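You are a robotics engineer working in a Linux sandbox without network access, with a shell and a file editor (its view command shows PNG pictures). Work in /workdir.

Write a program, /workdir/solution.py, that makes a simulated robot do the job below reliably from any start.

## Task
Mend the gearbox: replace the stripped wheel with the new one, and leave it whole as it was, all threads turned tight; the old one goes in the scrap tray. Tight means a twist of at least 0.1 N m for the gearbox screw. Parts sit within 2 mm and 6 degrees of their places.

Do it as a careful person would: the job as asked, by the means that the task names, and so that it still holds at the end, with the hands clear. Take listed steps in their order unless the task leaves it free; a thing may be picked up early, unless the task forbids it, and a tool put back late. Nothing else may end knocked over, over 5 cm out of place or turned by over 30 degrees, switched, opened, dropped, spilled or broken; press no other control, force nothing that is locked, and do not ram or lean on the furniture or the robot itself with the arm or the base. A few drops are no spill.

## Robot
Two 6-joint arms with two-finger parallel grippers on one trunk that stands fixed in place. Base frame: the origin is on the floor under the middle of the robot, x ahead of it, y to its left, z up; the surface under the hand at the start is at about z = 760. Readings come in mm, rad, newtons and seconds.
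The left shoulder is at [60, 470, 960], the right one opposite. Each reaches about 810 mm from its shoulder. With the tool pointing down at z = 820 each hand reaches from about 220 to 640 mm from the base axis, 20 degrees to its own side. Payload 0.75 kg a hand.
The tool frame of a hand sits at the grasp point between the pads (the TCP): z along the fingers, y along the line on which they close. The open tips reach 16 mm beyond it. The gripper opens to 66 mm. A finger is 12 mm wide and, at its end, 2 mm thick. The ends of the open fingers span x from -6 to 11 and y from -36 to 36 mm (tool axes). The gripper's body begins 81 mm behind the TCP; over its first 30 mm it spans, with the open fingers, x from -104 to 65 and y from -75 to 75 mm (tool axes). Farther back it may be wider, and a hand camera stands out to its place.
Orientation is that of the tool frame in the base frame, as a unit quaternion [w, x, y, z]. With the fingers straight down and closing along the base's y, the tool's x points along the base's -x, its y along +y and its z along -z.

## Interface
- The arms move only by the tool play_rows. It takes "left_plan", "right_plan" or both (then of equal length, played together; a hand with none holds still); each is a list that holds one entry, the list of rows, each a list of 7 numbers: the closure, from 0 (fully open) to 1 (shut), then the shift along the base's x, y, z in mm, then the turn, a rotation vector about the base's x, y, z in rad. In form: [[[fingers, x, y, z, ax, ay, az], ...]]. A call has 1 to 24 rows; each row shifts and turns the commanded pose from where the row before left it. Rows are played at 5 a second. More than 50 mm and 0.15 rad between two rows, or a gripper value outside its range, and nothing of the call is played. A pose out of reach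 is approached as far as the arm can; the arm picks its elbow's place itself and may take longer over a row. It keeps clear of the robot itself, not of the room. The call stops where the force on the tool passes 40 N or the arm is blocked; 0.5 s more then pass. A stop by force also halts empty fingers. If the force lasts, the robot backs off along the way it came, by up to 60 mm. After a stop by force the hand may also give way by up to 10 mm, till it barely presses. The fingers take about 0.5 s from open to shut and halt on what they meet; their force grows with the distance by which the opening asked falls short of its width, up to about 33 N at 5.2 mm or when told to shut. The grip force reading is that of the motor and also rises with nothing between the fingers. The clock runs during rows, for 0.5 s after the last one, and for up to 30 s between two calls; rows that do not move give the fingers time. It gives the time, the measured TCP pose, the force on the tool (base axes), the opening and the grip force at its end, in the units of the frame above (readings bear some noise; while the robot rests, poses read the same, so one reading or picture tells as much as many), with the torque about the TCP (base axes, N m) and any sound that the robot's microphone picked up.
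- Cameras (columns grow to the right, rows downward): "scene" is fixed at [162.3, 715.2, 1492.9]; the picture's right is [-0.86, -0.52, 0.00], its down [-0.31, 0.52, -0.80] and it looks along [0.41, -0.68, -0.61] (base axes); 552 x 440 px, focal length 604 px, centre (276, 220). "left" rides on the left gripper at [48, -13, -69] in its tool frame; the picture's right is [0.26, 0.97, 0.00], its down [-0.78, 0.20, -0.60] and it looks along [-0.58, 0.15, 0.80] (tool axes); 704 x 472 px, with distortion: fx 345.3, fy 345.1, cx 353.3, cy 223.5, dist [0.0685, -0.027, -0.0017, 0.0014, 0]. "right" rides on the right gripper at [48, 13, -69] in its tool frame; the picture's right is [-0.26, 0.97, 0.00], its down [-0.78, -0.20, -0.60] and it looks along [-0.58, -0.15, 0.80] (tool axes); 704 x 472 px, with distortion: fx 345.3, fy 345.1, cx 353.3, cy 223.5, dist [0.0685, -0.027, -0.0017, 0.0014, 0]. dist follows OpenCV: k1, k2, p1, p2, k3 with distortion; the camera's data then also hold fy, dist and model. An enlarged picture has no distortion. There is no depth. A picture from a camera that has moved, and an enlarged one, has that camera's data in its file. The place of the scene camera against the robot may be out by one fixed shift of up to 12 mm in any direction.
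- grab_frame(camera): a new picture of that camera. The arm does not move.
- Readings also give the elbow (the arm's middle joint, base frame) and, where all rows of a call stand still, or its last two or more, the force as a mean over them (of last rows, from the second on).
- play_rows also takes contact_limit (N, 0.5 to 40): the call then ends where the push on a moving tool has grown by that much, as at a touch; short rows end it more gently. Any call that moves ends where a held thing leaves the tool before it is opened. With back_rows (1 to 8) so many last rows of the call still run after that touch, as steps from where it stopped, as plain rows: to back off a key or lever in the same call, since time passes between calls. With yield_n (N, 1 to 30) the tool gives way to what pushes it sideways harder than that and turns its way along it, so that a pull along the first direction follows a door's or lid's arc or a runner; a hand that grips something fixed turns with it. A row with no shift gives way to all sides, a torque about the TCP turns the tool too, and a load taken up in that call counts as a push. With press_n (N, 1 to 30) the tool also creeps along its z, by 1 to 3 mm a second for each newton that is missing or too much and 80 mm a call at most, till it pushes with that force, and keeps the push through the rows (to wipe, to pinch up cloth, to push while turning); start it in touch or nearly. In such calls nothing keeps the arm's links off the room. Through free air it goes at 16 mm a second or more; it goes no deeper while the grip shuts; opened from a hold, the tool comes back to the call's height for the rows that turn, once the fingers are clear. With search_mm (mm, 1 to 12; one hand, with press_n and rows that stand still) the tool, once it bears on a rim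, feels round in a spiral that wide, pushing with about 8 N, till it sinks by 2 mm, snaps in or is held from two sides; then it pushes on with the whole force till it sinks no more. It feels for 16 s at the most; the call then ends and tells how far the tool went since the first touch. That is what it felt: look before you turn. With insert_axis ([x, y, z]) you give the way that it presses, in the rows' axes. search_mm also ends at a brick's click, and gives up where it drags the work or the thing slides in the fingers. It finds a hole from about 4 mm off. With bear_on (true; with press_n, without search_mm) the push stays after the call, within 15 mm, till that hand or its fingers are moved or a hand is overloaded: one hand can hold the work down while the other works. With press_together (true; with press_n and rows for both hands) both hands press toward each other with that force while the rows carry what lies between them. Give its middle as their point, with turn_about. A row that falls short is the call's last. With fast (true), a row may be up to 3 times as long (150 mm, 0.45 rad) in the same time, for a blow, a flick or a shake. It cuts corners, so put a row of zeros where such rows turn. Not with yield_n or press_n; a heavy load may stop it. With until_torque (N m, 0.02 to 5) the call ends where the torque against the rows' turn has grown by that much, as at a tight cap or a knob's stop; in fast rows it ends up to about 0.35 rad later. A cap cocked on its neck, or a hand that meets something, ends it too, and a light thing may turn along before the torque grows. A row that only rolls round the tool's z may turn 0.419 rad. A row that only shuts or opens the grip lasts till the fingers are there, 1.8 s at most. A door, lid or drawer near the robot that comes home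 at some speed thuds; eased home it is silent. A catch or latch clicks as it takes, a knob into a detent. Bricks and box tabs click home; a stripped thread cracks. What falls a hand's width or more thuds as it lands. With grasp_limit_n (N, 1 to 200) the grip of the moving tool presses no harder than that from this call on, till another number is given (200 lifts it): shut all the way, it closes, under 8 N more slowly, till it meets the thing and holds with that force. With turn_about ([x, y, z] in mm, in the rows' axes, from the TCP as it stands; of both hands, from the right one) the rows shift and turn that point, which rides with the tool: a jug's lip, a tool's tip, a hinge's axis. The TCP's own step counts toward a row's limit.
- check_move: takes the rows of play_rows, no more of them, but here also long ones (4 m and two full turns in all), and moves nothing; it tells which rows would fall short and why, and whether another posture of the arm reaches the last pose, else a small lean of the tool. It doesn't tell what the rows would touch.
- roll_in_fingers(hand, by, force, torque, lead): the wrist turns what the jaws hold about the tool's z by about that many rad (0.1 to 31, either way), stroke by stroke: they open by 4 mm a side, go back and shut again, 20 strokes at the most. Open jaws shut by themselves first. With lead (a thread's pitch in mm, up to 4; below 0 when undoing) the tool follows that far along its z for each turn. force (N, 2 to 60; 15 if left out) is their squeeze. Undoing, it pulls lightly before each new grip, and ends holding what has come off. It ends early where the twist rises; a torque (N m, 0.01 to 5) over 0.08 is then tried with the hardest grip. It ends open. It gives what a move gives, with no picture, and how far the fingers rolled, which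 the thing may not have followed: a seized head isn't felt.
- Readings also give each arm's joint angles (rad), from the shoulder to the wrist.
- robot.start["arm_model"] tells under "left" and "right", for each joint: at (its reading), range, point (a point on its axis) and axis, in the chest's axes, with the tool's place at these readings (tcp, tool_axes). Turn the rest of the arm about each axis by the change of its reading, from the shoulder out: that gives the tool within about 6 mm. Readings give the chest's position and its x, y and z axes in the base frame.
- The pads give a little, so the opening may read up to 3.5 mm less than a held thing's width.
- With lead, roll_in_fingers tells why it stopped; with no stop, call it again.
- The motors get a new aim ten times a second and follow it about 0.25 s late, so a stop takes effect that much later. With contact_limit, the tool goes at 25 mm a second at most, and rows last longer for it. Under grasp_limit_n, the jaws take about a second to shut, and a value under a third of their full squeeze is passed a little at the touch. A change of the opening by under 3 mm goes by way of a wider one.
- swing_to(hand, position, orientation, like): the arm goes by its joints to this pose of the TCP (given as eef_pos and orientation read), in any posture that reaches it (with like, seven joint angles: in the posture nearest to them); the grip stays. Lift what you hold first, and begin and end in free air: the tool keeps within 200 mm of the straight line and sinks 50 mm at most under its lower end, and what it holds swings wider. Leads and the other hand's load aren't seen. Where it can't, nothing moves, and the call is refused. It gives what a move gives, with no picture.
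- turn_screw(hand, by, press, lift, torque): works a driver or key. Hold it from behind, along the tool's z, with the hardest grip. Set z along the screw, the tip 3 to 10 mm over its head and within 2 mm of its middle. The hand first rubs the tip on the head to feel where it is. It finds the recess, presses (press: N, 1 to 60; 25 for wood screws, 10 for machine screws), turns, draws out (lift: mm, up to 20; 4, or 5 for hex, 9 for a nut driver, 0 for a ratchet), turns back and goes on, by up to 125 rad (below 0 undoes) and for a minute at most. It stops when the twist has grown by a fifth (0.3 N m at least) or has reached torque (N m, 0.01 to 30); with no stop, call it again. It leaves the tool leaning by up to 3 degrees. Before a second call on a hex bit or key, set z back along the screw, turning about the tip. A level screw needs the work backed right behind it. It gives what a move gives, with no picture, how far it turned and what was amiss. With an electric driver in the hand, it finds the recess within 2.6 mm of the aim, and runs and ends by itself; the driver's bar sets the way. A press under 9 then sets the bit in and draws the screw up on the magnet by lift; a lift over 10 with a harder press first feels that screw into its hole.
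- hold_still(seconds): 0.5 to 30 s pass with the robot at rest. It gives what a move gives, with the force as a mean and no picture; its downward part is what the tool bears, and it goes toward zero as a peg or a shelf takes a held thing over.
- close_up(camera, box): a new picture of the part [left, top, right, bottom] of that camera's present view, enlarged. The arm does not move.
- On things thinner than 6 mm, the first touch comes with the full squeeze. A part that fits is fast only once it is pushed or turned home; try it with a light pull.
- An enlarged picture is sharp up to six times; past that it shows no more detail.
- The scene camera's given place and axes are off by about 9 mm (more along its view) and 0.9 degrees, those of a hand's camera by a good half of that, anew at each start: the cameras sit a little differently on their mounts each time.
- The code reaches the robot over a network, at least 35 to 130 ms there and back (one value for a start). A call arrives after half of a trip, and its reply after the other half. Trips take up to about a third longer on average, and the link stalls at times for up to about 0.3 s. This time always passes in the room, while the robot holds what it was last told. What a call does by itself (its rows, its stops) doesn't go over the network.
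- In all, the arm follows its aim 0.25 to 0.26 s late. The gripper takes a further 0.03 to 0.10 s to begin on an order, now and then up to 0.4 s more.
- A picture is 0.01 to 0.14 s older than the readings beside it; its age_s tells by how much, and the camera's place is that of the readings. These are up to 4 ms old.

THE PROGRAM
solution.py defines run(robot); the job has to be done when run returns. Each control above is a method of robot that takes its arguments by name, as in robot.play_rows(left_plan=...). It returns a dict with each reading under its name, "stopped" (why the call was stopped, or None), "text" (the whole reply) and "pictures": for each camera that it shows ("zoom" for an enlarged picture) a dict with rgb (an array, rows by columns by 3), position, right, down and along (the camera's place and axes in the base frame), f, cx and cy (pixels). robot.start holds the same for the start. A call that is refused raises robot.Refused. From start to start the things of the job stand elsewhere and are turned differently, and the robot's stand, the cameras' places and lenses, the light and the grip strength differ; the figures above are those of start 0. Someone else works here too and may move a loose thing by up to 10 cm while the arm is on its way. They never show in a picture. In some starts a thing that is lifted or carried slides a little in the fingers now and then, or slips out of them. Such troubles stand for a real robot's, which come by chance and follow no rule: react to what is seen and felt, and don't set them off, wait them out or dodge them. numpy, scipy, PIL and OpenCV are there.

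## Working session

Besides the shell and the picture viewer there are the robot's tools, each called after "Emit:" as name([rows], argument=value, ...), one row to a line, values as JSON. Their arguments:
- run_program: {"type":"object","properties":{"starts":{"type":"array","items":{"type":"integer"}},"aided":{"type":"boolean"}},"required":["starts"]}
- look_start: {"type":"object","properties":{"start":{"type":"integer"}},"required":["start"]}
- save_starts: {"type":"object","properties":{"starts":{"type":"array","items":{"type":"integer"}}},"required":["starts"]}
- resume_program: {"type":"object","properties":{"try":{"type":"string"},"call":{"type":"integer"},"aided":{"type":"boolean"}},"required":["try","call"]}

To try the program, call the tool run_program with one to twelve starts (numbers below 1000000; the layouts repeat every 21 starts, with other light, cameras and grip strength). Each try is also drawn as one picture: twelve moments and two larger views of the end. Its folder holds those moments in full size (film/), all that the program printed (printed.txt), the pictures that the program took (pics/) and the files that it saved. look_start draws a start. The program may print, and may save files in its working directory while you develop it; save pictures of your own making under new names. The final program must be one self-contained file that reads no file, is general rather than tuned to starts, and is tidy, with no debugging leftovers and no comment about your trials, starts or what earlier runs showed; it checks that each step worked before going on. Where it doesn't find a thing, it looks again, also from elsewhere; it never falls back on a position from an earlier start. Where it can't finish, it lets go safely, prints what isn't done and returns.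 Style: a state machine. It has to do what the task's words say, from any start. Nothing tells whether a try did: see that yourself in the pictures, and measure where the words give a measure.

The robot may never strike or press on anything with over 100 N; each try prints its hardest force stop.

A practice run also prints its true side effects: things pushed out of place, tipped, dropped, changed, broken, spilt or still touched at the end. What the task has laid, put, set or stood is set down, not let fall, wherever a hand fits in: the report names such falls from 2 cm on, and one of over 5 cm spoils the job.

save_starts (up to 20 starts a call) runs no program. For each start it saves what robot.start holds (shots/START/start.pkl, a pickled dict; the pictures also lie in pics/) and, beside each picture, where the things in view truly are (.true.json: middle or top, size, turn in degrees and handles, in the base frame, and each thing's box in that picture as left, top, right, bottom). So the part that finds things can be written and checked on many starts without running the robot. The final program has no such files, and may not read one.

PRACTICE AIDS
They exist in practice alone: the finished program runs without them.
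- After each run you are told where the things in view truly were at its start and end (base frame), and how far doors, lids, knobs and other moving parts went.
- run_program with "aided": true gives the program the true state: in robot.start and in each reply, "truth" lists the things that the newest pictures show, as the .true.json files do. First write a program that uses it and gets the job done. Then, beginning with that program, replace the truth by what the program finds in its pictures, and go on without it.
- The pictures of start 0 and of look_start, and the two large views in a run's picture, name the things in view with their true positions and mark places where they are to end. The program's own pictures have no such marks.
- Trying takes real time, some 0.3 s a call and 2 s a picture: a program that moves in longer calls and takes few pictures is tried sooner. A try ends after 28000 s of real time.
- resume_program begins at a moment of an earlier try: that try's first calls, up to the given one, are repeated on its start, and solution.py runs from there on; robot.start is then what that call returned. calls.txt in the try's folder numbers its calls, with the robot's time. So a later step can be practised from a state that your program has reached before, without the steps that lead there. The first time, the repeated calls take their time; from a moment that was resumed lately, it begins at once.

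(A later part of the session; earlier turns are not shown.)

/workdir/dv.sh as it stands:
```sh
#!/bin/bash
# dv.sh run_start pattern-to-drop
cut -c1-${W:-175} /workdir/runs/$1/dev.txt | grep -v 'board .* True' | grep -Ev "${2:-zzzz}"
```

```bash
cd /workdir && ls -la && ls src && wc -l src/*.py lib.py solution.py solution_048.py && cmp solution.py solution_048.py && echo same
```

```text
total 1204
drwxr-xr-x  15 agent agent   4096 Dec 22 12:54 .
drwxr-xr-x  22 root  root    4096 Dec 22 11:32 ..
drwxr-xr-x   2 agent agent   4096 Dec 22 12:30 __pycache__
-rw-r--r--   1 agent agent    595 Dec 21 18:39 an1.py
-rw-r--r--   1 agent agent    633 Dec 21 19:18 an2.py
-rw-r--r--   1 agent agent    504 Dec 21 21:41 an3.py
-rw-r--r--   1 agent agent    553 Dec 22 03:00 an5.py
-rw-r--r--   1 agent agent   1290 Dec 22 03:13 an6.py
-rw-r--r--   1 agent agent   3147 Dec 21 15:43 ba0.py
-rw-r--r--   1 agent agent   1092 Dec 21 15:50 ba1.py
-rw-r--r--   1 agent agent   7477 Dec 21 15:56 ba2.py
-rw-r--r--   1 agent agent 283695 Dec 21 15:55 ba3.pkl
-rw-r--r--   1 agent agent   5171 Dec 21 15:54 ba3.py
-rw-r--r--   1 agent agent 283687 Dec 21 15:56 ba4.pkl
-rw-r--r--   1 agent agent   5446 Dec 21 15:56 ba4.py
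-rwxr-xr-x   1 agent agent     53 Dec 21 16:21 build.sh
-rw-r--r--   1 agent agent    796 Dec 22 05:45 chk.py
-rw-r--r--   1 agent agent    955 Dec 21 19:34 cmdq.py
-rw-r--r--   1 agent agent   2145 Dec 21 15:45 dev.py
-rw-r--r--   1 agent agent    959 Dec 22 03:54 dev_chaos.py
-rw-r--r--   1 agent agent    121 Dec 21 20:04 dev_full.py
-rw-r--r--   1 agent agent   2645 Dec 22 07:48 dev_lost.py
-rw-r--r--   1 agent agent   3035 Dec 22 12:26 dev_mix.py
-rw-r--r--   1 agent agent    688 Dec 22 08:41 dev_stray.py
-rw-r--r--   1 agent agent   3199 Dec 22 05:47 dev_tight.py
-rwxr-xr-x   1 agent agent    139 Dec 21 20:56 dv.sh
-rw-r--r--   1 agent agent    306 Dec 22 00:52 ed.py
-rw-r--r--   1 agent agent   2897 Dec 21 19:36 exp_parts.py
-rw-r--r--   1 agent agent   1678 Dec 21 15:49 fing0.py
-rw-r--r--   1 agent agent   2892 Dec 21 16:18 fing1.py
-rw-r--r--   1 agent agent    626 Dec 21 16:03 fr1.py
-rw-r--r--   1 agent agent    559 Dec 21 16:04 fr2.py
-rw-r--r--   1 agent agent    536 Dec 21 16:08 fr3.py
-rw-r--r--   1 agent agent   1578 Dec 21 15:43 geo.py
-rw-r--r--   1 agent agent  12598 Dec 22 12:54 harness.py
-rw-r--r--   1 agent agent   5357 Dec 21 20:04 harness_old.py
-rw-r--r--   1 agent agent   1089 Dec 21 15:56 kin.py
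-rw-r--r--   1 agent agent   1929 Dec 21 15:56 kin1.py
-rw-r--r--   1 agent agent    808 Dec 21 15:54 lab0.py
-rw-r--r--   1 agent agent  88959 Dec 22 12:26 lib.py
-rw-r--r--   1 agent agent    874 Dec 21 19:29 m1.py
-rw-r--r--   1 agent agent   2388 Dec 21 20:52 m10.py
-rw-r--r--   1 agent agent   1298 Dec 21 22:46 m11.py
-rw-r--r--   1 agent agent   1270 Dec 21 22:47 m12.py
-rw-r--r--   1 agent agent   1006 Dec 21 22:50 m13.py
-rw-r--r--   1 agent agent   1038 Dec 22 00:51 m14.py
-rw-r--r--   1 agent agent   3218 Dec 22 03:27 m15.py
-rw-r--r--   1 agent agent    425 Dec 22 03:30 m16.py
-rw-r--r--   1 agent agent    954 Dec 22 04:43 m17.py
-rw-r--r--   1 agent agent    752 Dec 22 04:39 m18.py
-rw-r--r--   1 agent agent   1279 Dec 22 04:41 m19.py
-rw-r--r--   1 agent agent   1099 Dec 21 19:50 m2.py
-rw-r--r--   1 agent agent   1167 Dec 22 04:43 m20.py
-rw-r--r--   1 agent agent    345 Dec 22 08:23 m21.py
-rw-r--r--   1 agent agent   1217 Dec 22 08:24 m22.py
-rw-r--r--   1 agent agent   1306 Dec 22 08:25 m23.py
-rw-r--r--   1 agent agent    887 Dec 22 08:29 m24.py
-rw-r--r--   1 agent agent   1775 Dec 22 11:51 m25.py
-rw-r--r--   1 agent agent    726 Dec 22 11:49 m26.py
-rw-r--r--   1 agent agent   1262 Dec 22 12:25 m27.py
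-rw-r--r--   1 agent agent    529 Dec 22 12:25 m28.py
-rw-r--r--   1 agent agent    541 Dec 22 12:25 m29.py
-rw-r--r--   1 agent agent   1199 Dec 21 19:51 m3.py
-rw-r--r--   1 agent agent   1442 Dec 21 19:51 m4.py
-rw-r--r--   1 agent agent   1046 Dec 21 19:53 m5.py
-rw-r--r--   1 agent agent   1664 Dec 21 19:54 m6.py
-rw-r--r--   1 agent agent   1765 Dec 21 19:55 m7.py
-rw-r--r--   1 agent agent    964 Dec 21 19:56 m8.py
-rw-r--r--   1 agent agent    540 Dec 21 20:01 m9.py
-rw-r--r--   1 agent agent   1126 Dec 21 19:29 meas.py
-rw-r--r--   1 agent agent    812 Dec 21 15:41 mont.py
drwxr-xr-x   2 agent agent   4096 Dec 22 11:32 pics
-rw-r--r--   1 agent agent   1874 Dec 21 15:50 poses0.pkl
-rw-r--r--   1 agent agent   6908 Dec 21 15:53 poses1.pkl
-rw-r--r--   1 agent agent   1011 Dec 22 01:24 r2.py
-rw-r--r--   1 agent agent    647 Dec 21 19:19 reach.py
drwxr-xr-x 160 agent agent   4096 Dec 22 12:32 runs
-rw-r--r--   1 agent agent   1242 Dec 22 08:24 screw_poses.pkl
drwxr-xr-x  22 agent agent   4096 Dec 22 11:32 shots
-rw-r--r--   1 agent agent  76944 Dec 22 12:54 solution.py
-rw-r--r--   1 agent agent  76944 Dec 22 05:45 solution_048.py
-rw-r--r--   1 agent agent    688 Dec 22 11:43 solution_dev_last.py
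drwxr-xr-x   2 agent agent   4096 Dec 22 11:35 src
drwxr-xr-x   2 agent agent   4096 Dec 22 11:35 src_048
drwxr-xr-x   2 agent agent   4096 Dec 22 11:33 src_old
drwxr-xr-x   2 agent agent   4096 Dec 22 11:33 src_old2
drwxr-xr-x   2 agent agent   4096 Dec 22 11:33 src_old3
drwxr-xr-x   2 agent agent   4096 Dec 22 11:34 src_old4
drwxr-xr-x   2 agent agent   4096 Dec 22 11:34 src_old5
-rw-r--r--   1 agent agent    813 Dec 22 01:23 st.py
drwxr-xr-x   3 agent agent   4096 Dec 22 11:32 start0
-rwxr-xr-x   1 agent agent    387 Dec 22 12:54 sv.sh
-rw-r--r--   1 agent agent    859 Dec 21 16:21 t1.py
-rw-r--r--   1 agent agent    927 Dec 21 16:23 t2.py
-rw-r--r--   1 agent agent    775 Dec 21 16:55 t3.py
-rw-r--r--   1 agent agent    853 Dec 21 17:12 t4.py
drwxr-xr-x   2 agent agent   4096 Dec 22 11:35 v
-rw-r--r--   1 agent agent   1810 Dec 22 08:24 viz.py
a_geometry.py
b_vision.py
c_models.py
d_arm.py
e_screws.py
f_job.py
g_strays.py
h_states.py
    92 src/a_geometry.py
   330 src/b_vision.py
   136 src/c_models.py
   385 src/d_arm.py
   160 src/e_screws.py
   440 src/f_job.py
   151 src/g_strays.py
   158 src/h_states.py
  1852 lib.py
  1631 solution.py
  1631 solution_048.py
  6966 total
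same
```

```bash
cd /workdir && cat dev_mix.py && cat harness.py && cat sv.sh && cat chk.py
```

```text
import sys,os,pickle; sys.path.insert(0,'/workdir')
import harness, numpy as np
from lib import *
from harness import say, keep, truth, log, patch
from builtins import print
def pull_out(job,s,rnd,kind):
    job.bench.use(s.arm); a=s.arm
    s.rise(); s.hover(s.span(.5)[0]); s.grip()
    a.glide(raised(a.tool,8),raised(a.tool,22))
    start=a.tool
    for _ in range(50):
        tilt=rnd.uniform(.5,.8)*rnd.choice([-1,1]); side=rnd.uniform(-.4,.4)
        shift=rnd.uniform(8,20)*heading(bearing(s.place)+rnd.uniform(-1.1,1.1))+UP*6 if kind else -UP*8
        goal=frame(shift)@start@frame(TIP,(side,tilt,0))@frame(-TIP)
        if a.reaches(goal,.5) and clearance(carry(goal,PALM))>25 and clearance(carry(goal,finger_points(20)),np.array(COVERED))>3: break
    else: goal=frame(shift)@start
    a.glide(goal)
    a.set_gap(20); harness.SPY.hold_still(seconds=1.5); a.glide(raised(a.tool,25)); s.angle=None
    harness.SPY.grab_frame(camera=a.name)
def until(job,state):
    harness.STOP_AT=state
    try: job.run()
    except harness.Halt: pass
    return job.state is state
def single(job,n,rnd):
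    b=job.bench; until(job,State.UNDO_SCREWS); s=job.screws[n%2]
    b.find(NEW_WHEEL,job.left); b.use(s.arm); s.undo()
    for k in range(4):
        try: pull_out(job,s,rnd,(k+n//2)%3>0)
        except Trouble as t: say(t); b.let_go()
        say('OUT',truth('screw'))
        for _ in range(3):
            try:
                harness.LOOKS[0]=0; Stray(b,s).put_back(); say('BACK',truth('screw')); break
            except (Trouble,b.robot.Refused) as t: say(t); b.let_go()
        else: return
    b.use(s.arm); s.run_in(); say('IN',truth('screw'))
def cover(job,n,rnd):
    b=job.bench; left=[3]
    @patch(Bench,'pick')
    def _(f,s,arm,part,pose,*a,**k):
        f(s,arm,part,pose,*a,**k)
        if part is COVER and left[0] and norm(pose[:2,3])<10:
            left[0]-=1; arm.set_gap(COVER.width+rnd.uniform(3,8)); harness.SPY.hold_still(seconds=1); arm.set_gap(0); harness.SPY.grab_frame(camera='scene'); say('DROP',truth('screw'),truth('cover')); s.check_grip()
    until(job,State.RING_OFF); say('LAST',truth('screw'),truth('cover'))
def ring(job,n,rnd):
    b=job.bench; a=job.left
    if not until(job,State.RING_OFF): return
    for k in range(5):
        b.find(RING,a); b.take(a,RING,b.seat(RING),a.azimuth(np.zeros(3)))
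        b.carry_to(frame(rnd.uniform(*((15,32),(15,32),(40,62))[(k+n)%3])*heading(rnd.uniform(.7,2.2)))@b.seat(RING))
        a.set_gap(RING.width+8); harness.SPY.hold_still(seconds=1); a.set_gap(0); b.let_go(); harness.SPY.grab_frame(camera='scene'); say('DROP',truth('thrust ring'))
        job.state=State.RING_ON; job.failures.clear(); harness.MAX_FAIL=5
        if not until(job,State.COVER_ON): return
        say('BACK',truth('thrust ring'))
@harness.guarded
def run(robot):
    n=int(os.getcwd().split('start')[-1]); harness.MAX_LOOKS=60
    {0:cover,1:cover,2:cover,3:single,4:single,5:single,6:single,7:cover,8:single,9:cover}[n%10](harness.begin(robot),n,np.random.default_rng(n))
import sys,pickle,time,os,traceback,copyreg,functools
sys.path.insert(0,'/workdir')
import numpy as np, cv2, lib, viz
from lib import *
def part_by_name(n): return {p.name:p for p in (COVER,RING,OLD_WHEEL,NEW_WHEEL,TRAY,SCREW)}[n]
copyreg.pickle(Part,lambda p:(part_by_name,(p.name,)))
LOG=open('dev.txt','w',buffering=1) if os.path.basename(os.getcwd())!='workdir' else sys.stdout
def log(*a): print(f'[{SPY.n} {SPY.t:.0f}]',*a,file=LOG)
def say(*a): log(*a); print(f'[{SPY.n}]',*a,flush=True)
lib.print=say
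class Spy:
    def __init__(s,robot,n=0):
        s._r=robot; s.start=robot.start; s.Refused=robot.Refused; s.n=n; s.t=0; s.log=[]; s.last=None; s.truth=None; s.origin=None
        s.see(robot.start)
    def see(s,r):
        if r.get('truth'):
            s.truth=r['truth']
            for t in s.truth:
                if t['name']=='gearbox kit board': s.origin=np.array([t['centre'][0]-40,t['centre'][1]+20,772])
    def __getattr__(s,name):
        f=getattr(s._r,name)
        def call(**k):
            try: r=f(**k)
            except s.Refused as e: log('REFUSED',name,e); raise
            s.n+=1; s.t=r.get('time_s',s.t); s.last=r; s.see(r)
            if r.get('stopped'): log(f'STOP {name}:',r['stopped'])
            text=' / '.join(l for l in r['text'].split('\n') if not l.startswith(('left_','right_','chest','time_s','left joints','right joints','truth')))
            if any(w in text for w in('out of reach','sound','heard','thud','click','crack')): log(f'{name}:',text[:300])
            s.log.append((s.n,name,k,{a:b for a,b in r.items() if a not in('pictures','truth')}))
            return r
        return call
def show(v,items=(),tag=''):
    cv2.imwrite(f'v{SPY.n:04d}_{tag}.jpg',viz.draw(v,items,f'{SPY.n} {tag}'),[1,88])
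def keep(v,tag,**extra):
    d=dict(v.__dict__); d['rgb']=v.rgb.astype(np.uint8); d.pop('gray'); d.pop('fit',None); d.pop('picture',None); d['hidden']=np.packbits(v.hidden); d.update(extra)
    pickle.dump(d,open(f'k{SPY.n:04d}_{tag}.pkl','wb'))
NAMES={'screw':'gearbox screw','cover':'gearbox cover','thrust ring':'brass thrust ring','stripped wheel':'stripped wheel','new wheel':'wheel','scrap tray':'scrap tray'}
def truth(name):
    return ' '.join('T(%d,%d,%d y%d t%d)'%(*(np.array(t['centre'][:2])-SPY.origin[:2]),t['centre'][2]-772 if name=='screw' else t['foot_top_z'][name=='gearbox screw']-772,t['yaw'],t['tilt']) for t in SPY.truth or [] if t['name']==NAMES.get(name,name) and SPY.origin is not None and 'centre' in t)
def P(pose): return 'None' if pose is None else '(%.1f,%.1f,%.1f y%.1f t%.1f)'%(*pose[:3,3],np.degrees(yaw_of(pose)),np.degrees(tilt_of(pose)))
def V(v): return '('+','.join('%.1f'%x for x in v)+')'
def patch(owner,name):
    f=getattr(owner,name)
    def deco(g):
        setattr(owner,name,lambda *a,**k:g(f,*a,**k))
    return deco
FITS=[]
@patch(Fit,'__init__')
def _(f,s,*a,**k): f(s,*a,**k); FITS.append(s); del FITS[:-80]
def fit_of(pose):
    return next((x for x in FITS[::-1] if x.pose is pose),None)
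def F(x): return '' if x is None else f'n{x.count} s{x.share:.2f} dev{norm(x.deviation):.1f}'
def tint(v,part,pose): return v.colour(carry(pose,part.face))
@patch(Arm,'sight_board')
def _(f,s,v):
    before=s.true_camera(s.joints,s.errors); ok=f(s,v); x=FITS[-1]
    tip=lambda c:carry(c@inv(s.mount(s.errors)),(4,0,16)); seen=inv(x.pose)@before
    log(f'   board {s.name} {ok} {F(x)} innov',V(tip(seen)-tip(before)),'resid',V(tip(seen)-tip(s.true_camera(s.joints,s.errors))))
    if JOB.state is State.LOCATE or not ok: show(v,[(BOARD,np.eye(4) if ok else x.pose)],'board')
    return ok
@patch(Arm,'sight_fingers')
def _(f,s,p):
    e=s.errors.copy(); ok=f(s,p); log('   fingers',s.name,ok,F(FITS[-1]),'change',V(s.errors[6:9]-e[6:9]),V((s.errors[9:12]-e[9:12])*1e3),'off',V(s.errors[:6]*1e3)); return ok
@patch(lib,'spot')
def _(f,v,part,guess,half):
    t=time.process_time(); pose=f(v,part,guess,half); log('  spot',part.name,half,P(pose),F(fit_of(pose)),tint(v,part,pose) if pose is not None else '',truth(part.name),'%.1fs'%(time.process_time()-t))
    show(v,[(part.shape,guess if pose is None else pose)],'spot'); keep(v,'spot',guess=guess,half=half,part=part.name); return pose
@patch(lib,'spot_slanted')
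def _(f,v,part,point,half,share):
    t=time.process_time(); pose=f(v,part,point,half,share); x=fit_of(pose) or FITS[-1]; log('  slant',part.name,half,pose is not None,P(x.pose),'dir %.0f'%np.degrees(bearing(x.pose[:3,2])),F(x),tint(v,part,x.pose),truth(part.name),'%.1fs'%(time.process_time()-t))
    show(v,[(part.shape,x.pose)],'slant'); keep(v,'spot',guess=frame(point),half=half,part=part.name); return pose
@patch(Bench,'open_gearbox')
def _(f,s,arm):
    v=f(s,arm); log('  housing',P(s.gearbox),F(FITS[-1])); return v
@patch(Bench,'is_seated')
def _(f,s,part,v):
    ok=f(s,part,v); x=FITS[-1]; log('  seated',part.name,ok,P(x.pose),F(x),tint(v,part,x.pose),truth(part.name)); show(v,[(part.shape,x.pose)],'seated'); keep(v,'seated',guess=s.seat(part),part=part.name); return ok
@patch(Bench,'check_hold')
def _(f,s):
    part,before=s.held; r=f(s); x=FITS[-1]
    if part is SCREW: SPY.grab_frame(camera=s.at_work.name); log('  hold screw gap',s.at_work.gap,V(carry(s.at_work.tool@before,SCREW_MIDDLE)),'t%.0f'%np.degrees(tilt_of(s.at_work.tool@before)),truth('screw')); return r
    log('  hold',part.name,r,'gap',s.at_work.gap,P(x.pose),F(x),'step',V(x.step*[1,1,1,57,57,57]),truth(part.name)); show(x.views[0],[(part.shape,x.pose)],'hold'); keep(x.views[0],'hold',guess=x.guess,pivot=x.pivot,part=part.name); return r
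@patch(Bench,'pick')
def _(f,s,arm,part,pose,tool,gap,within):
    log('  pick',part.name,P(pose),'lean %.1f'%np.degrees(np.pi-tilt_of(tool)),'rel %.0f'%np.degrees(np.pi-tilt_of(inv(pose)@tool)),'room %.1f %.1f'%(clearance(carry(tool,finger_points(gap))),clearance(carry(tool,PALM)))); f(s,arm,part,pose,tool,gap,within); log('  picked gap',arm.gap,'F',arm.reply[arm.name+'_wrist_force'])
@patch(Bench,'lower')
def _(f,s,tool,h):
    r=f(s,tool,h); a=s.at_work; log('  lowered %.1f'%r,P(a.tool@s.held[1]),'F',a.reply[a.name+'_wrist_force'],'gap',a.gap); return r
@patch(Bench,'release')
def _(f,s):
    a=s.at_work; log('  release',s.held[0].name,P(a.tool@s.held[1])); f(s)
@patch(Arm,'come_down')
def _(f,s,tool,*a,**k):
    n=SPY.n
    try: r=f(s,tool,*a,**k); return r
    finally: SPY.n-n==1 and s.gap<26 and s.gap>20 and JOB.bench.held is None or log('   down x%d'%(SPY.n-n),'miss',V(s.miss(tool)),'lead',V((s.lead-USUAL_LEAD)[1]*1e3),'F',s.reply[s.name+'_wrist_force'],'bend %.2f'%s.joints[2])
@patch(Screw,'__init__')
def _(f,s,arm,place):
    f(s,arm,place); log('  screw',V(place),arm.name,'dist %.0f'%arm.distance(place),'lean %.0f'%np.degrees(s.lean),'span',V(s.span(7)),V(s.span(-.95)))
@patch(Screw,'sight_head')
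def _(f,s):
    v,p=f(s); log('   head',V(p-s.place)); show(v,[(HEAD,frame(p))],'head'); return v,p
@patch(Screw,'rise')
def _(f,s):
    r=f(s); log('  rise %.2f'%r,'top %.2f'%(s.top),V(s.place),truth('gearbox screw')); return r
@patch(Screw,'stroke')
def _(f,s,last,*pace):
    first=s.angle; n=len(SPY.log); r=f(s,last,*pace); h=s.arm.name; a,b=SPY.log[-2][3],SPY.log[-1][3]
    log('  stroke %.2f..%.2f'%(first,last),*pace,r,'gap',a[h+'_finger_gap'],b[h+'_finger_gap'],'grip',b[h+'_gripper_force'],'end',V(s.arm.miss(s.pose(last,0))),'F',b[h+'_wrist_force'],'M',b[h+'_torque'][2]); return r
@patch(Screw,'grip')
def _(f,s):
    n=SPY.n; a=s.arm
    try: f(s)
    finally: log('   land x%d'%(SPY.n-n-2),'miss',V(a.miss(s.pose(s.angle,0))),'shift',V((a.lead-USUAL_LEAD)[1,1:3]*1e3),'F',a.reply[a.name+'_wrist_force'],'gap',a.gap,'bend %.2f'%a.joints[2])
LAST={}
@patch(Screw,'hover')
def _(f,s,a):
    r=f(s,a)
    if id(s) in LAST: log('  ncc %.2f'%cv2.matchTemplate(LAST[id(s)],r[4:-4,4:-4],cv2.TM_CCOEFF_NORMED).max(),V(s.place),truth('gearbox screw'))
    LAST[id(s)]=r; return r
STOP_AT=None; MAX_FAIL=7
class Halt(Exception): pass
@patch(Job,'step')
def _(f,s):
    LOOKS[0]=0; _state(); log('=====',s.state.name); print(f'{s.state.value[:0]}{list(State).index(s.state)}@{SPY.n}',end=' ')
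    if s.state is STOP_AT or sum(s.failures.values())>=MAX_FAIL: raise Halt
    return f(s)
JOB=None
def _state():
    job=JOB
    if job is None or SPY.n in SPY.states: return
    b=job.bench; r=b.robot; b.robot=None; old={}
    for n,a in b.arms.items(): a.robot=None; old[n]=a.reply,a.first_picture; a.first_picture=None; a.reply={k:v for k,v in a.reply.items() if k not in('pictures','truth')}
    try: SPY.states[SPY.n]=pickle.dumps(job)
    finally:
        b.robot=r
        for n,a in b.arms.items(): a.robot=r; a.reply,a.first_picture=old[n]
for _n in('swing_to','picture'):
    @patch(Arm,_n)
    def _(f,s,*a,**k): _state(); return f(s,*a,**k)
def begin(robot,run=None,n=None):
    global SPY,JOB
    if run is None:
        SPY=Spy(robot); SPY.states={}; JOB=Job(SPY)
    else:
        first,origin=pickle.load(open(f'/workdir/runs/{run}/first.pkl','rb'))
        states={k:v for k,v in pickle.load(open(f'/workdir/runs/{run}/states.pkl','rb')).items() if k<=n}; job=pickle.loads(states.pop(n))
        SPY=Spy(robot,n); SPY.states=states; job.bench.robot=SPY; SPY.origin=origin; job.bench.__dict__.setdefault('tried',[])
        for a in job.bench.arms.values():
            a.robot=SPY; a.first_picture=first[a.name]
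            if a.name+'_eef_pos' in robot.start: a.take(robot.start)
        JOB=job
    pickle.dump(({n:a.first_picture for n,a in JOB.bench.arms.items()},SPY.origin),open('first.pkl','wb'))
    return JOB
def end():
    _state(); pickle.dump(SPY.states,open('states.pkl','wb')); pickle.dump(SPY.log,open('log.pkl','wb')); say('END t %.0f cpu %.0f'%(SPY.t,time.process_time()))
def guarded(f):
    def run(robot):
        try: f(robot)
        except Halt: pass
        except Exception: traceback.print_exc(limit=-1,chain=False,file=sys.stdout); traceback.print_exc(file=LOG)
        finally: end()
    return run
LOOKS=[0]
@patch(Bench,'find')
def _(f,s,*a): LOOKS[0]=0; return f(s,*a)
@patch(Bench,'look_at')
def _(f,s,*a,**k):
    LOOKS[0]+=1
    if LOOKS[0]>MAX_LOOKS: say('too many looks'); raise Halt
    return f(s,*a,**k)
MAX_LOOKS=99
DROPS={}
@patch(Bench,'carry_to')
def _(f,s,target):
    part,in_hand=s.held; plan=DROPS.get(part.name)
    if plan:
        share=plan.pop(0)
        if share is not None:
            a=s.at_work; start=aloft(a.tool@in_hand); mid=stepped(start,step_between(start,aloft(target))*share)
            f(s,mid); log('  DROP',part.name,P(a.tool@in_hand)); print('drop',part.name,V((a.tool@in_hand)[:3,3]),end=' ')
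            a.set_gap(part.width+8); SPY.hold_still(seconds=1); a.set_gap(0); s.check_grip()
    return f(s,target)
@patch(Stray,'look_round')
def _(f,s,arm,point,width):
    vs=f(s,arm,point,width)
    for i,v in enumerate(vs): keep(v,f'round{i}',point=point,width=width,ear=s.screw.place,truth=[(np.array(t['centre'])-SPY.origin,t['yaw'],t['tilt']) for t in SPY.truth or [] if t['name']=='gearbox screw'])
    return vs
@patch(Stray,'stands_in_ear')
def _(f,s,vs):
    old=lib.likely_places; got=[]; lib.likely_places=lambda *a:(got.append(old(*a)),got[-1])[1]; before=s.screw.place
    try: r=f(s,vs)
    finally: lib.likely_places=old
    b=max((g[0] for g in got),key=lambda g:g[0]); log('  in ear',r,V(s.screw.place),'moved',V(s.screw.place-before),F(FITS[-1]),'votes %.2f top %.1f'%(b[0],b[1][2,3]),truth('screw')); return r
@patch(lib,'spot_screw')
def _(f,vs,point,half,*rest):
    FITS.clear(); t=time.process_time(); pose=f(vs,point,half,*rest); x=fit_of(pose) or max(FITS,key=lambda x:x.score)
    log('  screw?',V(point),pose is not None,V(carry(x.pose,SCREW_MIDDLE)),'t%.0f dir %.0f'%(np.degrees(tilt_of(x.pose)),np.degrees(bearing(x.pose[:3,2]))),F(x),'score %.0f'%x.score,truth('screw'),'%.0fs'%(time.process_time()-t))
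    cv2.imwrite(f'v{SPY.n:04d}_screw.jpg',np.hstack([cv2.resize(viz.draw(v,[(SCREW.shape,x.pose)],str(SPY.n)),(704,472)) for v in vs]),[1,88]); return pose
@patch(Bench,'best_move')
def _(f,s,part,source,moves):
    t=time.process_time(); arm,g,target=f(s,part,source,moves); log('  move',part.name,arm.name,'lean %.0f roll %.1f -> lean %.0f roll %.1f'%(np.degrees(np.pi-tilt_of(source@g)),arm.joints_for(source@g)[5],np.degrees(np.pi-tilt_of(target@g)),arm.joints_for(target@g)[5]),P(target),'%.0fs'%(time.process_time()-t)); return arm,g,target
@patch(Bench,'grip')
def _(f,s,part,pose,tool):
    a=s.at_work
    if part is SCREW: log('  grip screw miss',V(a.miss(tool)),'F',a.reply[a.name+'_wrist_force'],'gap',a.gap)
    try: f(s,part,pose,tool)
    finally: part is SCREW and log('  gripped gap',a.gap)
#!/bin/bash
# sv.sh run_start from to : screw recovery log
echo "== $1"; W=185 ./dv.sh $1 'head|land|stroke|ncc|rise|=====|spot new|screw\? \(.*40.5\) False' | awk -F'[][ ]' -v a=$2 -v b=$3 '/^\[/ && $2>=a && $2<=b' | sed -E 's/T\(-?(29|3[0-3]),-?4[3-7],40 y-(89|9[01]) t0\)//; s/ lead \([^)]*\)//; s/ F \[[^]]*\]//; s/ dev[0-9.]+//; s/ moved \([^)]*\)//; s/^\[([0-9]+) [0-9]+\] +/\1 /'
import sys,glob,cv2,json,numpy as np
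run=sys.argv[1]; tiles=[]
for d in sorted(glob.glob(f'runs/{run}_start*')):
    fs=sorted(glob.glob(d+'/pics/*.png'),key=lambda f:int(f.split('/')[-1].split('_')[0]))
    rings=[i for i,f in enumerate(fs) if 'zoom' in f and json.load(open(f[:-3]+'json'))['f']<1200]
    lefts=[f for f in fs[rings[-1]:] if 'left' in f] if rings else []
    best=lefts[1] if len(lefts)>1 else None
    im=cv2.imread(best)[40:380,170:520] if best else np.zeros((340,350,3),np.uint8)
    im=(255*(im/255.)**.75).astype(np.uint8); cv2.putText(im,d.split('start')[1]+' '+(best or '').split('/')[-1],(4,18),0,.55,(0,255,255),2); tiles.append(im)
while len(tiles)%4: tiles.append(tiles[0]*0)
cv2.imwrite('v/m.png',np.vstack([np.hstack(tiles[i:i+4]) for i in range(0,len(tiles),4)]))
```

```bash
cd /workdir && cat src/g_strays.py src/h_states.py
```

```text
# ---------------------------------------------------------------- a screw that a falling cover has knocked out

LYING, TOPPLING = 1.3, 2.05  # tilts of a screw on its side, and of one that falls on its side when let go
SCREW_MIDDLE, SCREW_GRIP = 7.4 * UP, 11.7 * UP
SCREW_LOOKOUTS = np.array([(45, 65, 0), (-50, -60, 0), (-65, 20, 0), (-40, 110, 0), (30, 140, 0), (-40, 190, 0),
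                           (110, 30, 0), (-40, -140, 0), (0, -90, 0)], float)
SPARE_SPOTS = np.array([(-62, -88, 0), (-65, 45, 0), (20, 105, 0), (85, 70, 0)], float)
# Tubes as in the skyline: the cover, the posts on the board, the worm's tube, the blocks of the cradle.
COVERED = [(0, 0, 0, 46, 43), (0, 0, 0, 41, 52), (0, 0, 0, 14, 69), (-45, -130, 0, 8, 15), (105, 120, 0, 9, 12),
           *[(51, y, 0, 11, 41) for y in (19, 4, -11, -26, -41)],
           *[(x, y, 0, 10, 9) for x, y in ((-54, -5), (-9.5, 53), (52, 14))]]


def resting(point, tilt, toward):
    """The pose of a screw that rests at a point, its head tipped toward a bearing about its own y axis."""
    pose = frame(turn=UP * toward) @ frame(turn=(0, tilt, 0)) @ frame(-SCREW_MIDDLE)
    return frame(point - UP * carry(pose, SCREW.shape.points)[:, 2].min()) @ pose


def spot_screw(views, point, half, tilts, score=3):
    """The pose of a screw that rests at one of these tilts in a level square round a point; None if there is none."""
    guesses = [resting(point, tilt, toward) for tilt in tilts
               for toward in (np.arange(12) * np.pi / 6 if 0 < tilt < np.pi else [0])]
    seeds = [seed for guess in guesses for _, seed in likely_places(views, SCREW.shape, guess, half, 0.5, 2)]
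    fit = max((Fit(views, SCREW.shape, seed, [2, 2, 2, .2, .2, .01], pivot=seed @ frame(SCREW_GRIP), reaches=(10, 7, 5))
               for seed in seeds), key=lambda fit: fit.score)
    return fit.pose if fit.score > score and fit.count > 100 else None


def gap_for(grasp):
    """How wide the fingers go round a screw: wider where they close along it."""
    return 17 + 5 * abs(grasp[2, 1])


class Stray:
    """Looks whether a screw stands in its ear of the closed gearbox, and if not, finds it and puts it back."""

    def __init__(self, bench, screw):
        self.bench, self.screw = bench, screw
        clips = [(x, y, 0, 4.5, z) for x, y, z in carry(bench.gearbox, box((-54, 54), (-10, 10), (43,)))]
        wheel = (*bench.places[NEW_WHEEL][:2, 3], 0, 37, NEW_WHEEL.height)
        self.tubes = np.vstack([SKYLINE, COVERED, clips, wheel, (*screw.place[:2], 0, 9, EAR_TOP)])

    def look_round(self, arm, point, width):
        """Enlarged views of a place from three sides, all facing the gearbox."""
        views = []
        for roll in np.clip(wrapped(bearing(-point) - arm.azimuth(point)), -1.5, 1.5) + np.array([-1, 0, 1]):
            self.bench.look_at(arm, point, roll, distance=100)
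            views.append(arm.look_closely(point, width))
        return views

    def stands_in_ear(self, views):
        """Whether the screw stands upright in its hole; either way, this tells where the hole is."""
        votes, pose = max((likely_places(views, HEAD, frame(self.screw.place + UP * top), 4, 0.15)[0]
                           for top in HEAD_TOP + np.arange(0, THREAD + 1.5, 0.7)), key=lambda place: place[0])
        if votes < 0.43:
            pose = Fit(views, EAR, frame(self.screw.place), [2.5, 2.5, .01, .01, .01, .01], starts=24).pose
        self.screw.place = pose[:3, 3] * [1, 1, 0]
        return votes >= 0.43

    def spot_on_board(self, point):
        """A wide look round a point, then a narrow one at what seems to be the screw."""
        for width, half, score in ((260, 45, -7), (150, 10, 8)):
            views = self.look_round(self.bench.nearest_arm(point), point, width)
            pose = spot_screw(views, point, half, (0, LYING, np.pi), score)
            if pose is None:
                break
            point = carry(pose, SCREW_MIDDLE) * [1, 1, 0]
        return pose

    def find(self, views, last):
        """The screw's pose: on the ear that these views show, or else on the board."""
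        pose = spot_screw(views, self.screw.place + UP * (EAR_TOP - 2), 14, (0, 0.6, 1.15))
        for point in [last] + sorted(SCREW_LOOKOUTS, key=lambda point: norm(point - last)):
            pose = self.spot_on_board(point) if pose is None else pose
        if pose is None:
            raise Trouble("a screw is nowhere to be seen")
        return pose

    def room(self, pose, grasp):
        """How much room the hand has round a screw at a pose, as a merit; None if it has none."""
        tool = pose @ grasp
        fingers, palm = carry(tool, finger_points(gap_for(grasp))), carry(tool, PALM)
        room, headroom = clearance(fingers, self.tubes), min(clearance(palm, self.tubes), palm[:, 2].min() - 8)
        if room > 0 and headroom > 8 and fingers[:, 2].min() > -1:
            return 2 * min(room, 4) + 0.3 * min(headroom, 40) - 20 * (1 + tool[2, 2])
        return None

    def targets(self, arm, tilts):
        """Poses to take the screw to, each with its merit: upright in its ear, or else to a better place."""
        for tilt, toward in product(tilts, np.arange(12) * np.pi / 6):
            if tilt is None:
                yield 100, frame(self.screw.place + UP * SCREW.seat, UP * toward)
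                continue
            for spot in SPARE_SPOTS:
                if clearance(spot[None], self.tubes) > 18:
                    away = norm(spot - self.screw.place) + arm.distance(spot)
                    yield 50 - 30 * np.cos(toward - arm.azimuth(spot)) - 0.1 * away, resting(spot + UP, tilt, toward)

    def moves(self, source):
        """Ways to take the screw and bring it on. Only a grip across its head can set it upright."""
        tilt, toward = tilt_of(source), bearing(source[:3, 2])
        for arm, azimuth, lean in product(self.bench.arms.values(), np.arange(24) * np.pi / 12, np.arange(-8, 9) / 10):
            across = abs(np.sin(tilt) * np.sin(azimuth)) < 0.2
            x, y, z = carry(source, SCREW_GRIP if across else SCREW_MIDDLE)
            tips = max(z - 3 - 3 * np.sin(tilt), (EAR_TOP + 1) * (z > EAR_TOP))
            tool = grasp_pose(np.array([x, y, tips]), toward + azimuth, lean)
            grasp = inv(source) @ tool
            room = self.room(source, grasp)
            if room is None or not arm.reaches(tool, bend=0.55):
                continue
            room -= 30 * self.bench.times_tried(tool) + 10 * abs(np.sin(2 * azimuth)) * (not across)
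            yaws = bearing(grasp[:3, 1]) + np.array([-1, 1]) * np.pi / 2 if across else [bearing(-source[2, :3])]
            tilts = [LYING] if not across else [None, LYING] if tilt < TOPPLING else [TOPPLING, np.pi]
            for (merit, target), yaw in product(self.targets(arm, tilts), yaws):
                target = target @ frame(turn=-UP * yaw)
                room_there = self.room(target, grasp)
                if room_there is not None:
                    yield merit + room + room_there - 40 * (tilt_of(target) > 3), arm, grasp, target

    def pick(self, arm, source, grasp):
        """Come in tips first, past the gearbox; pause over the screw, stand the tips beside it and shut them."""
        tool = source @ grasp
        back = tool[:3, 2] / tool[2, 2]
        pause, rise = frame(11 * back) @ tool, back * max(12, EAR_TOP - 4 - carry(tool, TIP)[2])
        self.bench.use(arm).travel(frame(rise) @ raised(pause, 8), gap=gap_for(grasp))
        arm.come_down(pause, rise, within=(1.8, 1.8, 2.5))
        arm.glide(tool)
        arm.go([arm.edge_to(tool, press=1.5)])
        self.bench.grip(SCREW, source, tool)
        arm.glide(frame(rise) @ pause)
        self.bench.lift()

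    def put_back(self):
        bench, last = self.bench, self.screw.place * 1.3
        self.screw.angle = None
        for _ in range(6):
            views = self.look_round(self.screw.arm, self.screw.place + UP * EAR_TOP, 150)
            if self.stands_in_ear(views):
                return
            source = self.find(views, last)
            arm, grasp, target = bench.best_move(SCREW, source, self.moves(source))
            self.pick(arm, source, grasp)
            if tilt_of(target) < 0.1:
                bench.insert(target)
            else:
                bench.lay_down(target)
                last = target[:3, 3] * [1, 1, 0]
        raise Trouble("a screw does not stay in its ear")


# ---------------------------------------------------------------- the state machine

class State(Enum):
    LOCATE = "find the gearbox"
    UNDO_SCREWS = "undo the screws"
    COVER_OFF = "take off the cover"
    RING_OFF = "take off the thrust ring"
    SCRAP_WHEEL = "put the stripped wheel in the scrap tray"
    WHEEL_ON = "fit the new wheel"
    RING_ON = "fit the thrust ring"
    COVER_ON = "fit the cover"
    DO_UP_SCREWS = "turn the screws tight"
    CLEAR = "take the hands away"
    DONE = "done"


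TRIES = 7


class Job:
    """Each state does its step, checks it and names the next; after a Trouble it is entered afresh."""

    def __init__(self, robot):
        self.bench = Bench(robot)
        self.left, self.right = self.bench.arms["left"], self.bench.arms["right"]
        self.state = State.LOCATE
        self.failures = Counter()
        self.screws, self.undone, self.tight = [], set(), set()

    def run(self):
        while self.state is not State.DONE:
            try:
                self.state = self.step()
            except (Trouble, self.bench.robot.Refused) as trouble:
                print(f"{self.state.value}: {trouble}")
                self.failures[self.state] += 1
                self.bench.let_go()
                if self.failures[self.state] == TRIES:
                    return self.give_up()
        print("The gearbox is mended.")

    def step(self):
        return getattr(self, self.state.name.lower())()

    def give_up(self):
        states = list(State)
        print("Not done: " + "; ".join(state.value for state in states[states.index(self.state):-1]))
        try:
            self.bench.use(None)
        except (Trouble, self.bench.robot.Refused) as trouble:
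            print(f"{State.CLEAR.value}: {trouble}")

    def locate(self):
        bench = self.bench
        bench.locate_kit(self.failures[State.LOCATE])
        cover = bench.find(COVER, self.left)
        yaw = EAR_BEARING + wrapped(2 * (yaw_of(cover) - EAR_BEARING)) / 2
        bench.gearbox = frame(cover[:3, 3] * [1, 1, 0], UP * yaw)
        places = carry(bench.gearbox, [(EAR_RADIUS, 0, 0), (-EAR_RADIUS, 0, 0)])
        self.screws = [Screw(bench.nearest_arm(place), place) for place in places]
        return State.UNDO_SCREWS

    def undo_screws(self):
        for screw in sorted(self.screws, key=lambda screw: screw.arm is self.left):
            if screw not in self.undone:
                self.bench.use(screw.arm)
                screw.undo()
                self.undone.add(screw)
        return State.COVER_OFF

    def take_off(self, part):
        bench, arm = self.bench, self.left
        if norm(bench.find_ready(part, arm)[:2, 3]) < 70:
            yaw = yaw_of(bench.gearbox)
            place = bench.free_place(part, yaw + np.array([0.0, 0.4, 0.8]))
            bench.take(arm, part, place, arm.azimuth(np.zeros(3)) + yaw_of(place) - yaw)
            bench.lay_down(place)
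            if norm(bench.find(part, arm)[:2, 3]) < 70:
                raise Trouble(f"the {part.name} is still on the gearbox")

    def has_fallen_shut(self):
        cover = self.bench.find(COVER, self.left)
        return norm((cover[:3, 3] - UP * COVER.seat) * [1, 1, 3]) < 7 and tilt_of(cover) < 0.04

    def cover_off(self):
        bench = self.bench
        bench.find(NEW_WHEEL, self.left)
        if self.failures[State.COVER_OFF] and self.has_fallen_shut():
            # A cover that falls back may knock its screws out of the ears, or into their threads.
            for screw in self.screws:
                Stray(bench, screw).put_back()
                bench.use(screw.arm)
                screw.undo()
        self.take_off(COVER)
        return State.RING_OFF

    def ring_off(self):
        self.take_off(RING)
        return State.SCRAP_WHEEL

    def scrap_wheel(self):
        bench, arm = self.bench, self.right
        bench.find(TRAY, arm)
        bench.find_ready(OLD_WHEEL, arm)
        bench.take(arm, OLD_WHEEL, bench.tray_floor(), np.pi / 2)
        bench.lay_down(bench.tray_floor())
        wheel, tray = bench.find(OLD_WHEEL, arm), bench.find(TRAY, arm)
        if np.abs(carry(inv(tray), wheel[:3, 3])).max() > 18 or tilt_of(wheel) > 0.15:
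            raise Trouble("the stripped wheel does not lie in the tray")
        return State.WHEEL_ON

    def fit(self, part):
        bench, arm = self.bench, self.left
        if not self.is_seated(part):
            bench.find_ready(part, arm)
            bench.take(arm, part, bench.seat(part), arm.azimuth(np.zeros(3)))
            bench.insert(bench.seat(part))
            if not self.is_seated(part):
                raise Trouble(f"the {part.name} does not sit in its place")

    def is_seated(self, part):
        bench = self.bench
        if part is COVER and norm(bench.places[COVER][:2, 3]) < 20:
            return bench.is_seated(part, bench.look_at(self.left, UP * 50))
        return bench.is_seated(part, bench.open_gearbox(self.left))

    def wheel_on(self):
        self.fit(NEW_WHEEL)
        return State.RING_ON

    def ring_on(self):
        self.fit(RING)
        return State.COVER_ON

    def cover_on(self):
        self.fit(COVER)
        return State.DO_UP_SCREWS

    def do_up_screws(self):
        for screw in sorted(self.screws, key=lambda screw: screw.arm is self.right):
            if screw not in self.tight:
                if any(self.failures[state] for state in (State.COVER_OFF, State.COVER_ON, State.DO_UP_SCREWS)):
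                    Stray(self.bench, screw).put_back()
                self.bench.use(screw.arm)
                screw.run_in()
                screw.tighten()
                self.tight.add(screw)
        return State.CLEAR

    def clear(self):
        self.bench.use(None)
        return State.DONE


def run(robot):
    Job(robot).run()
```

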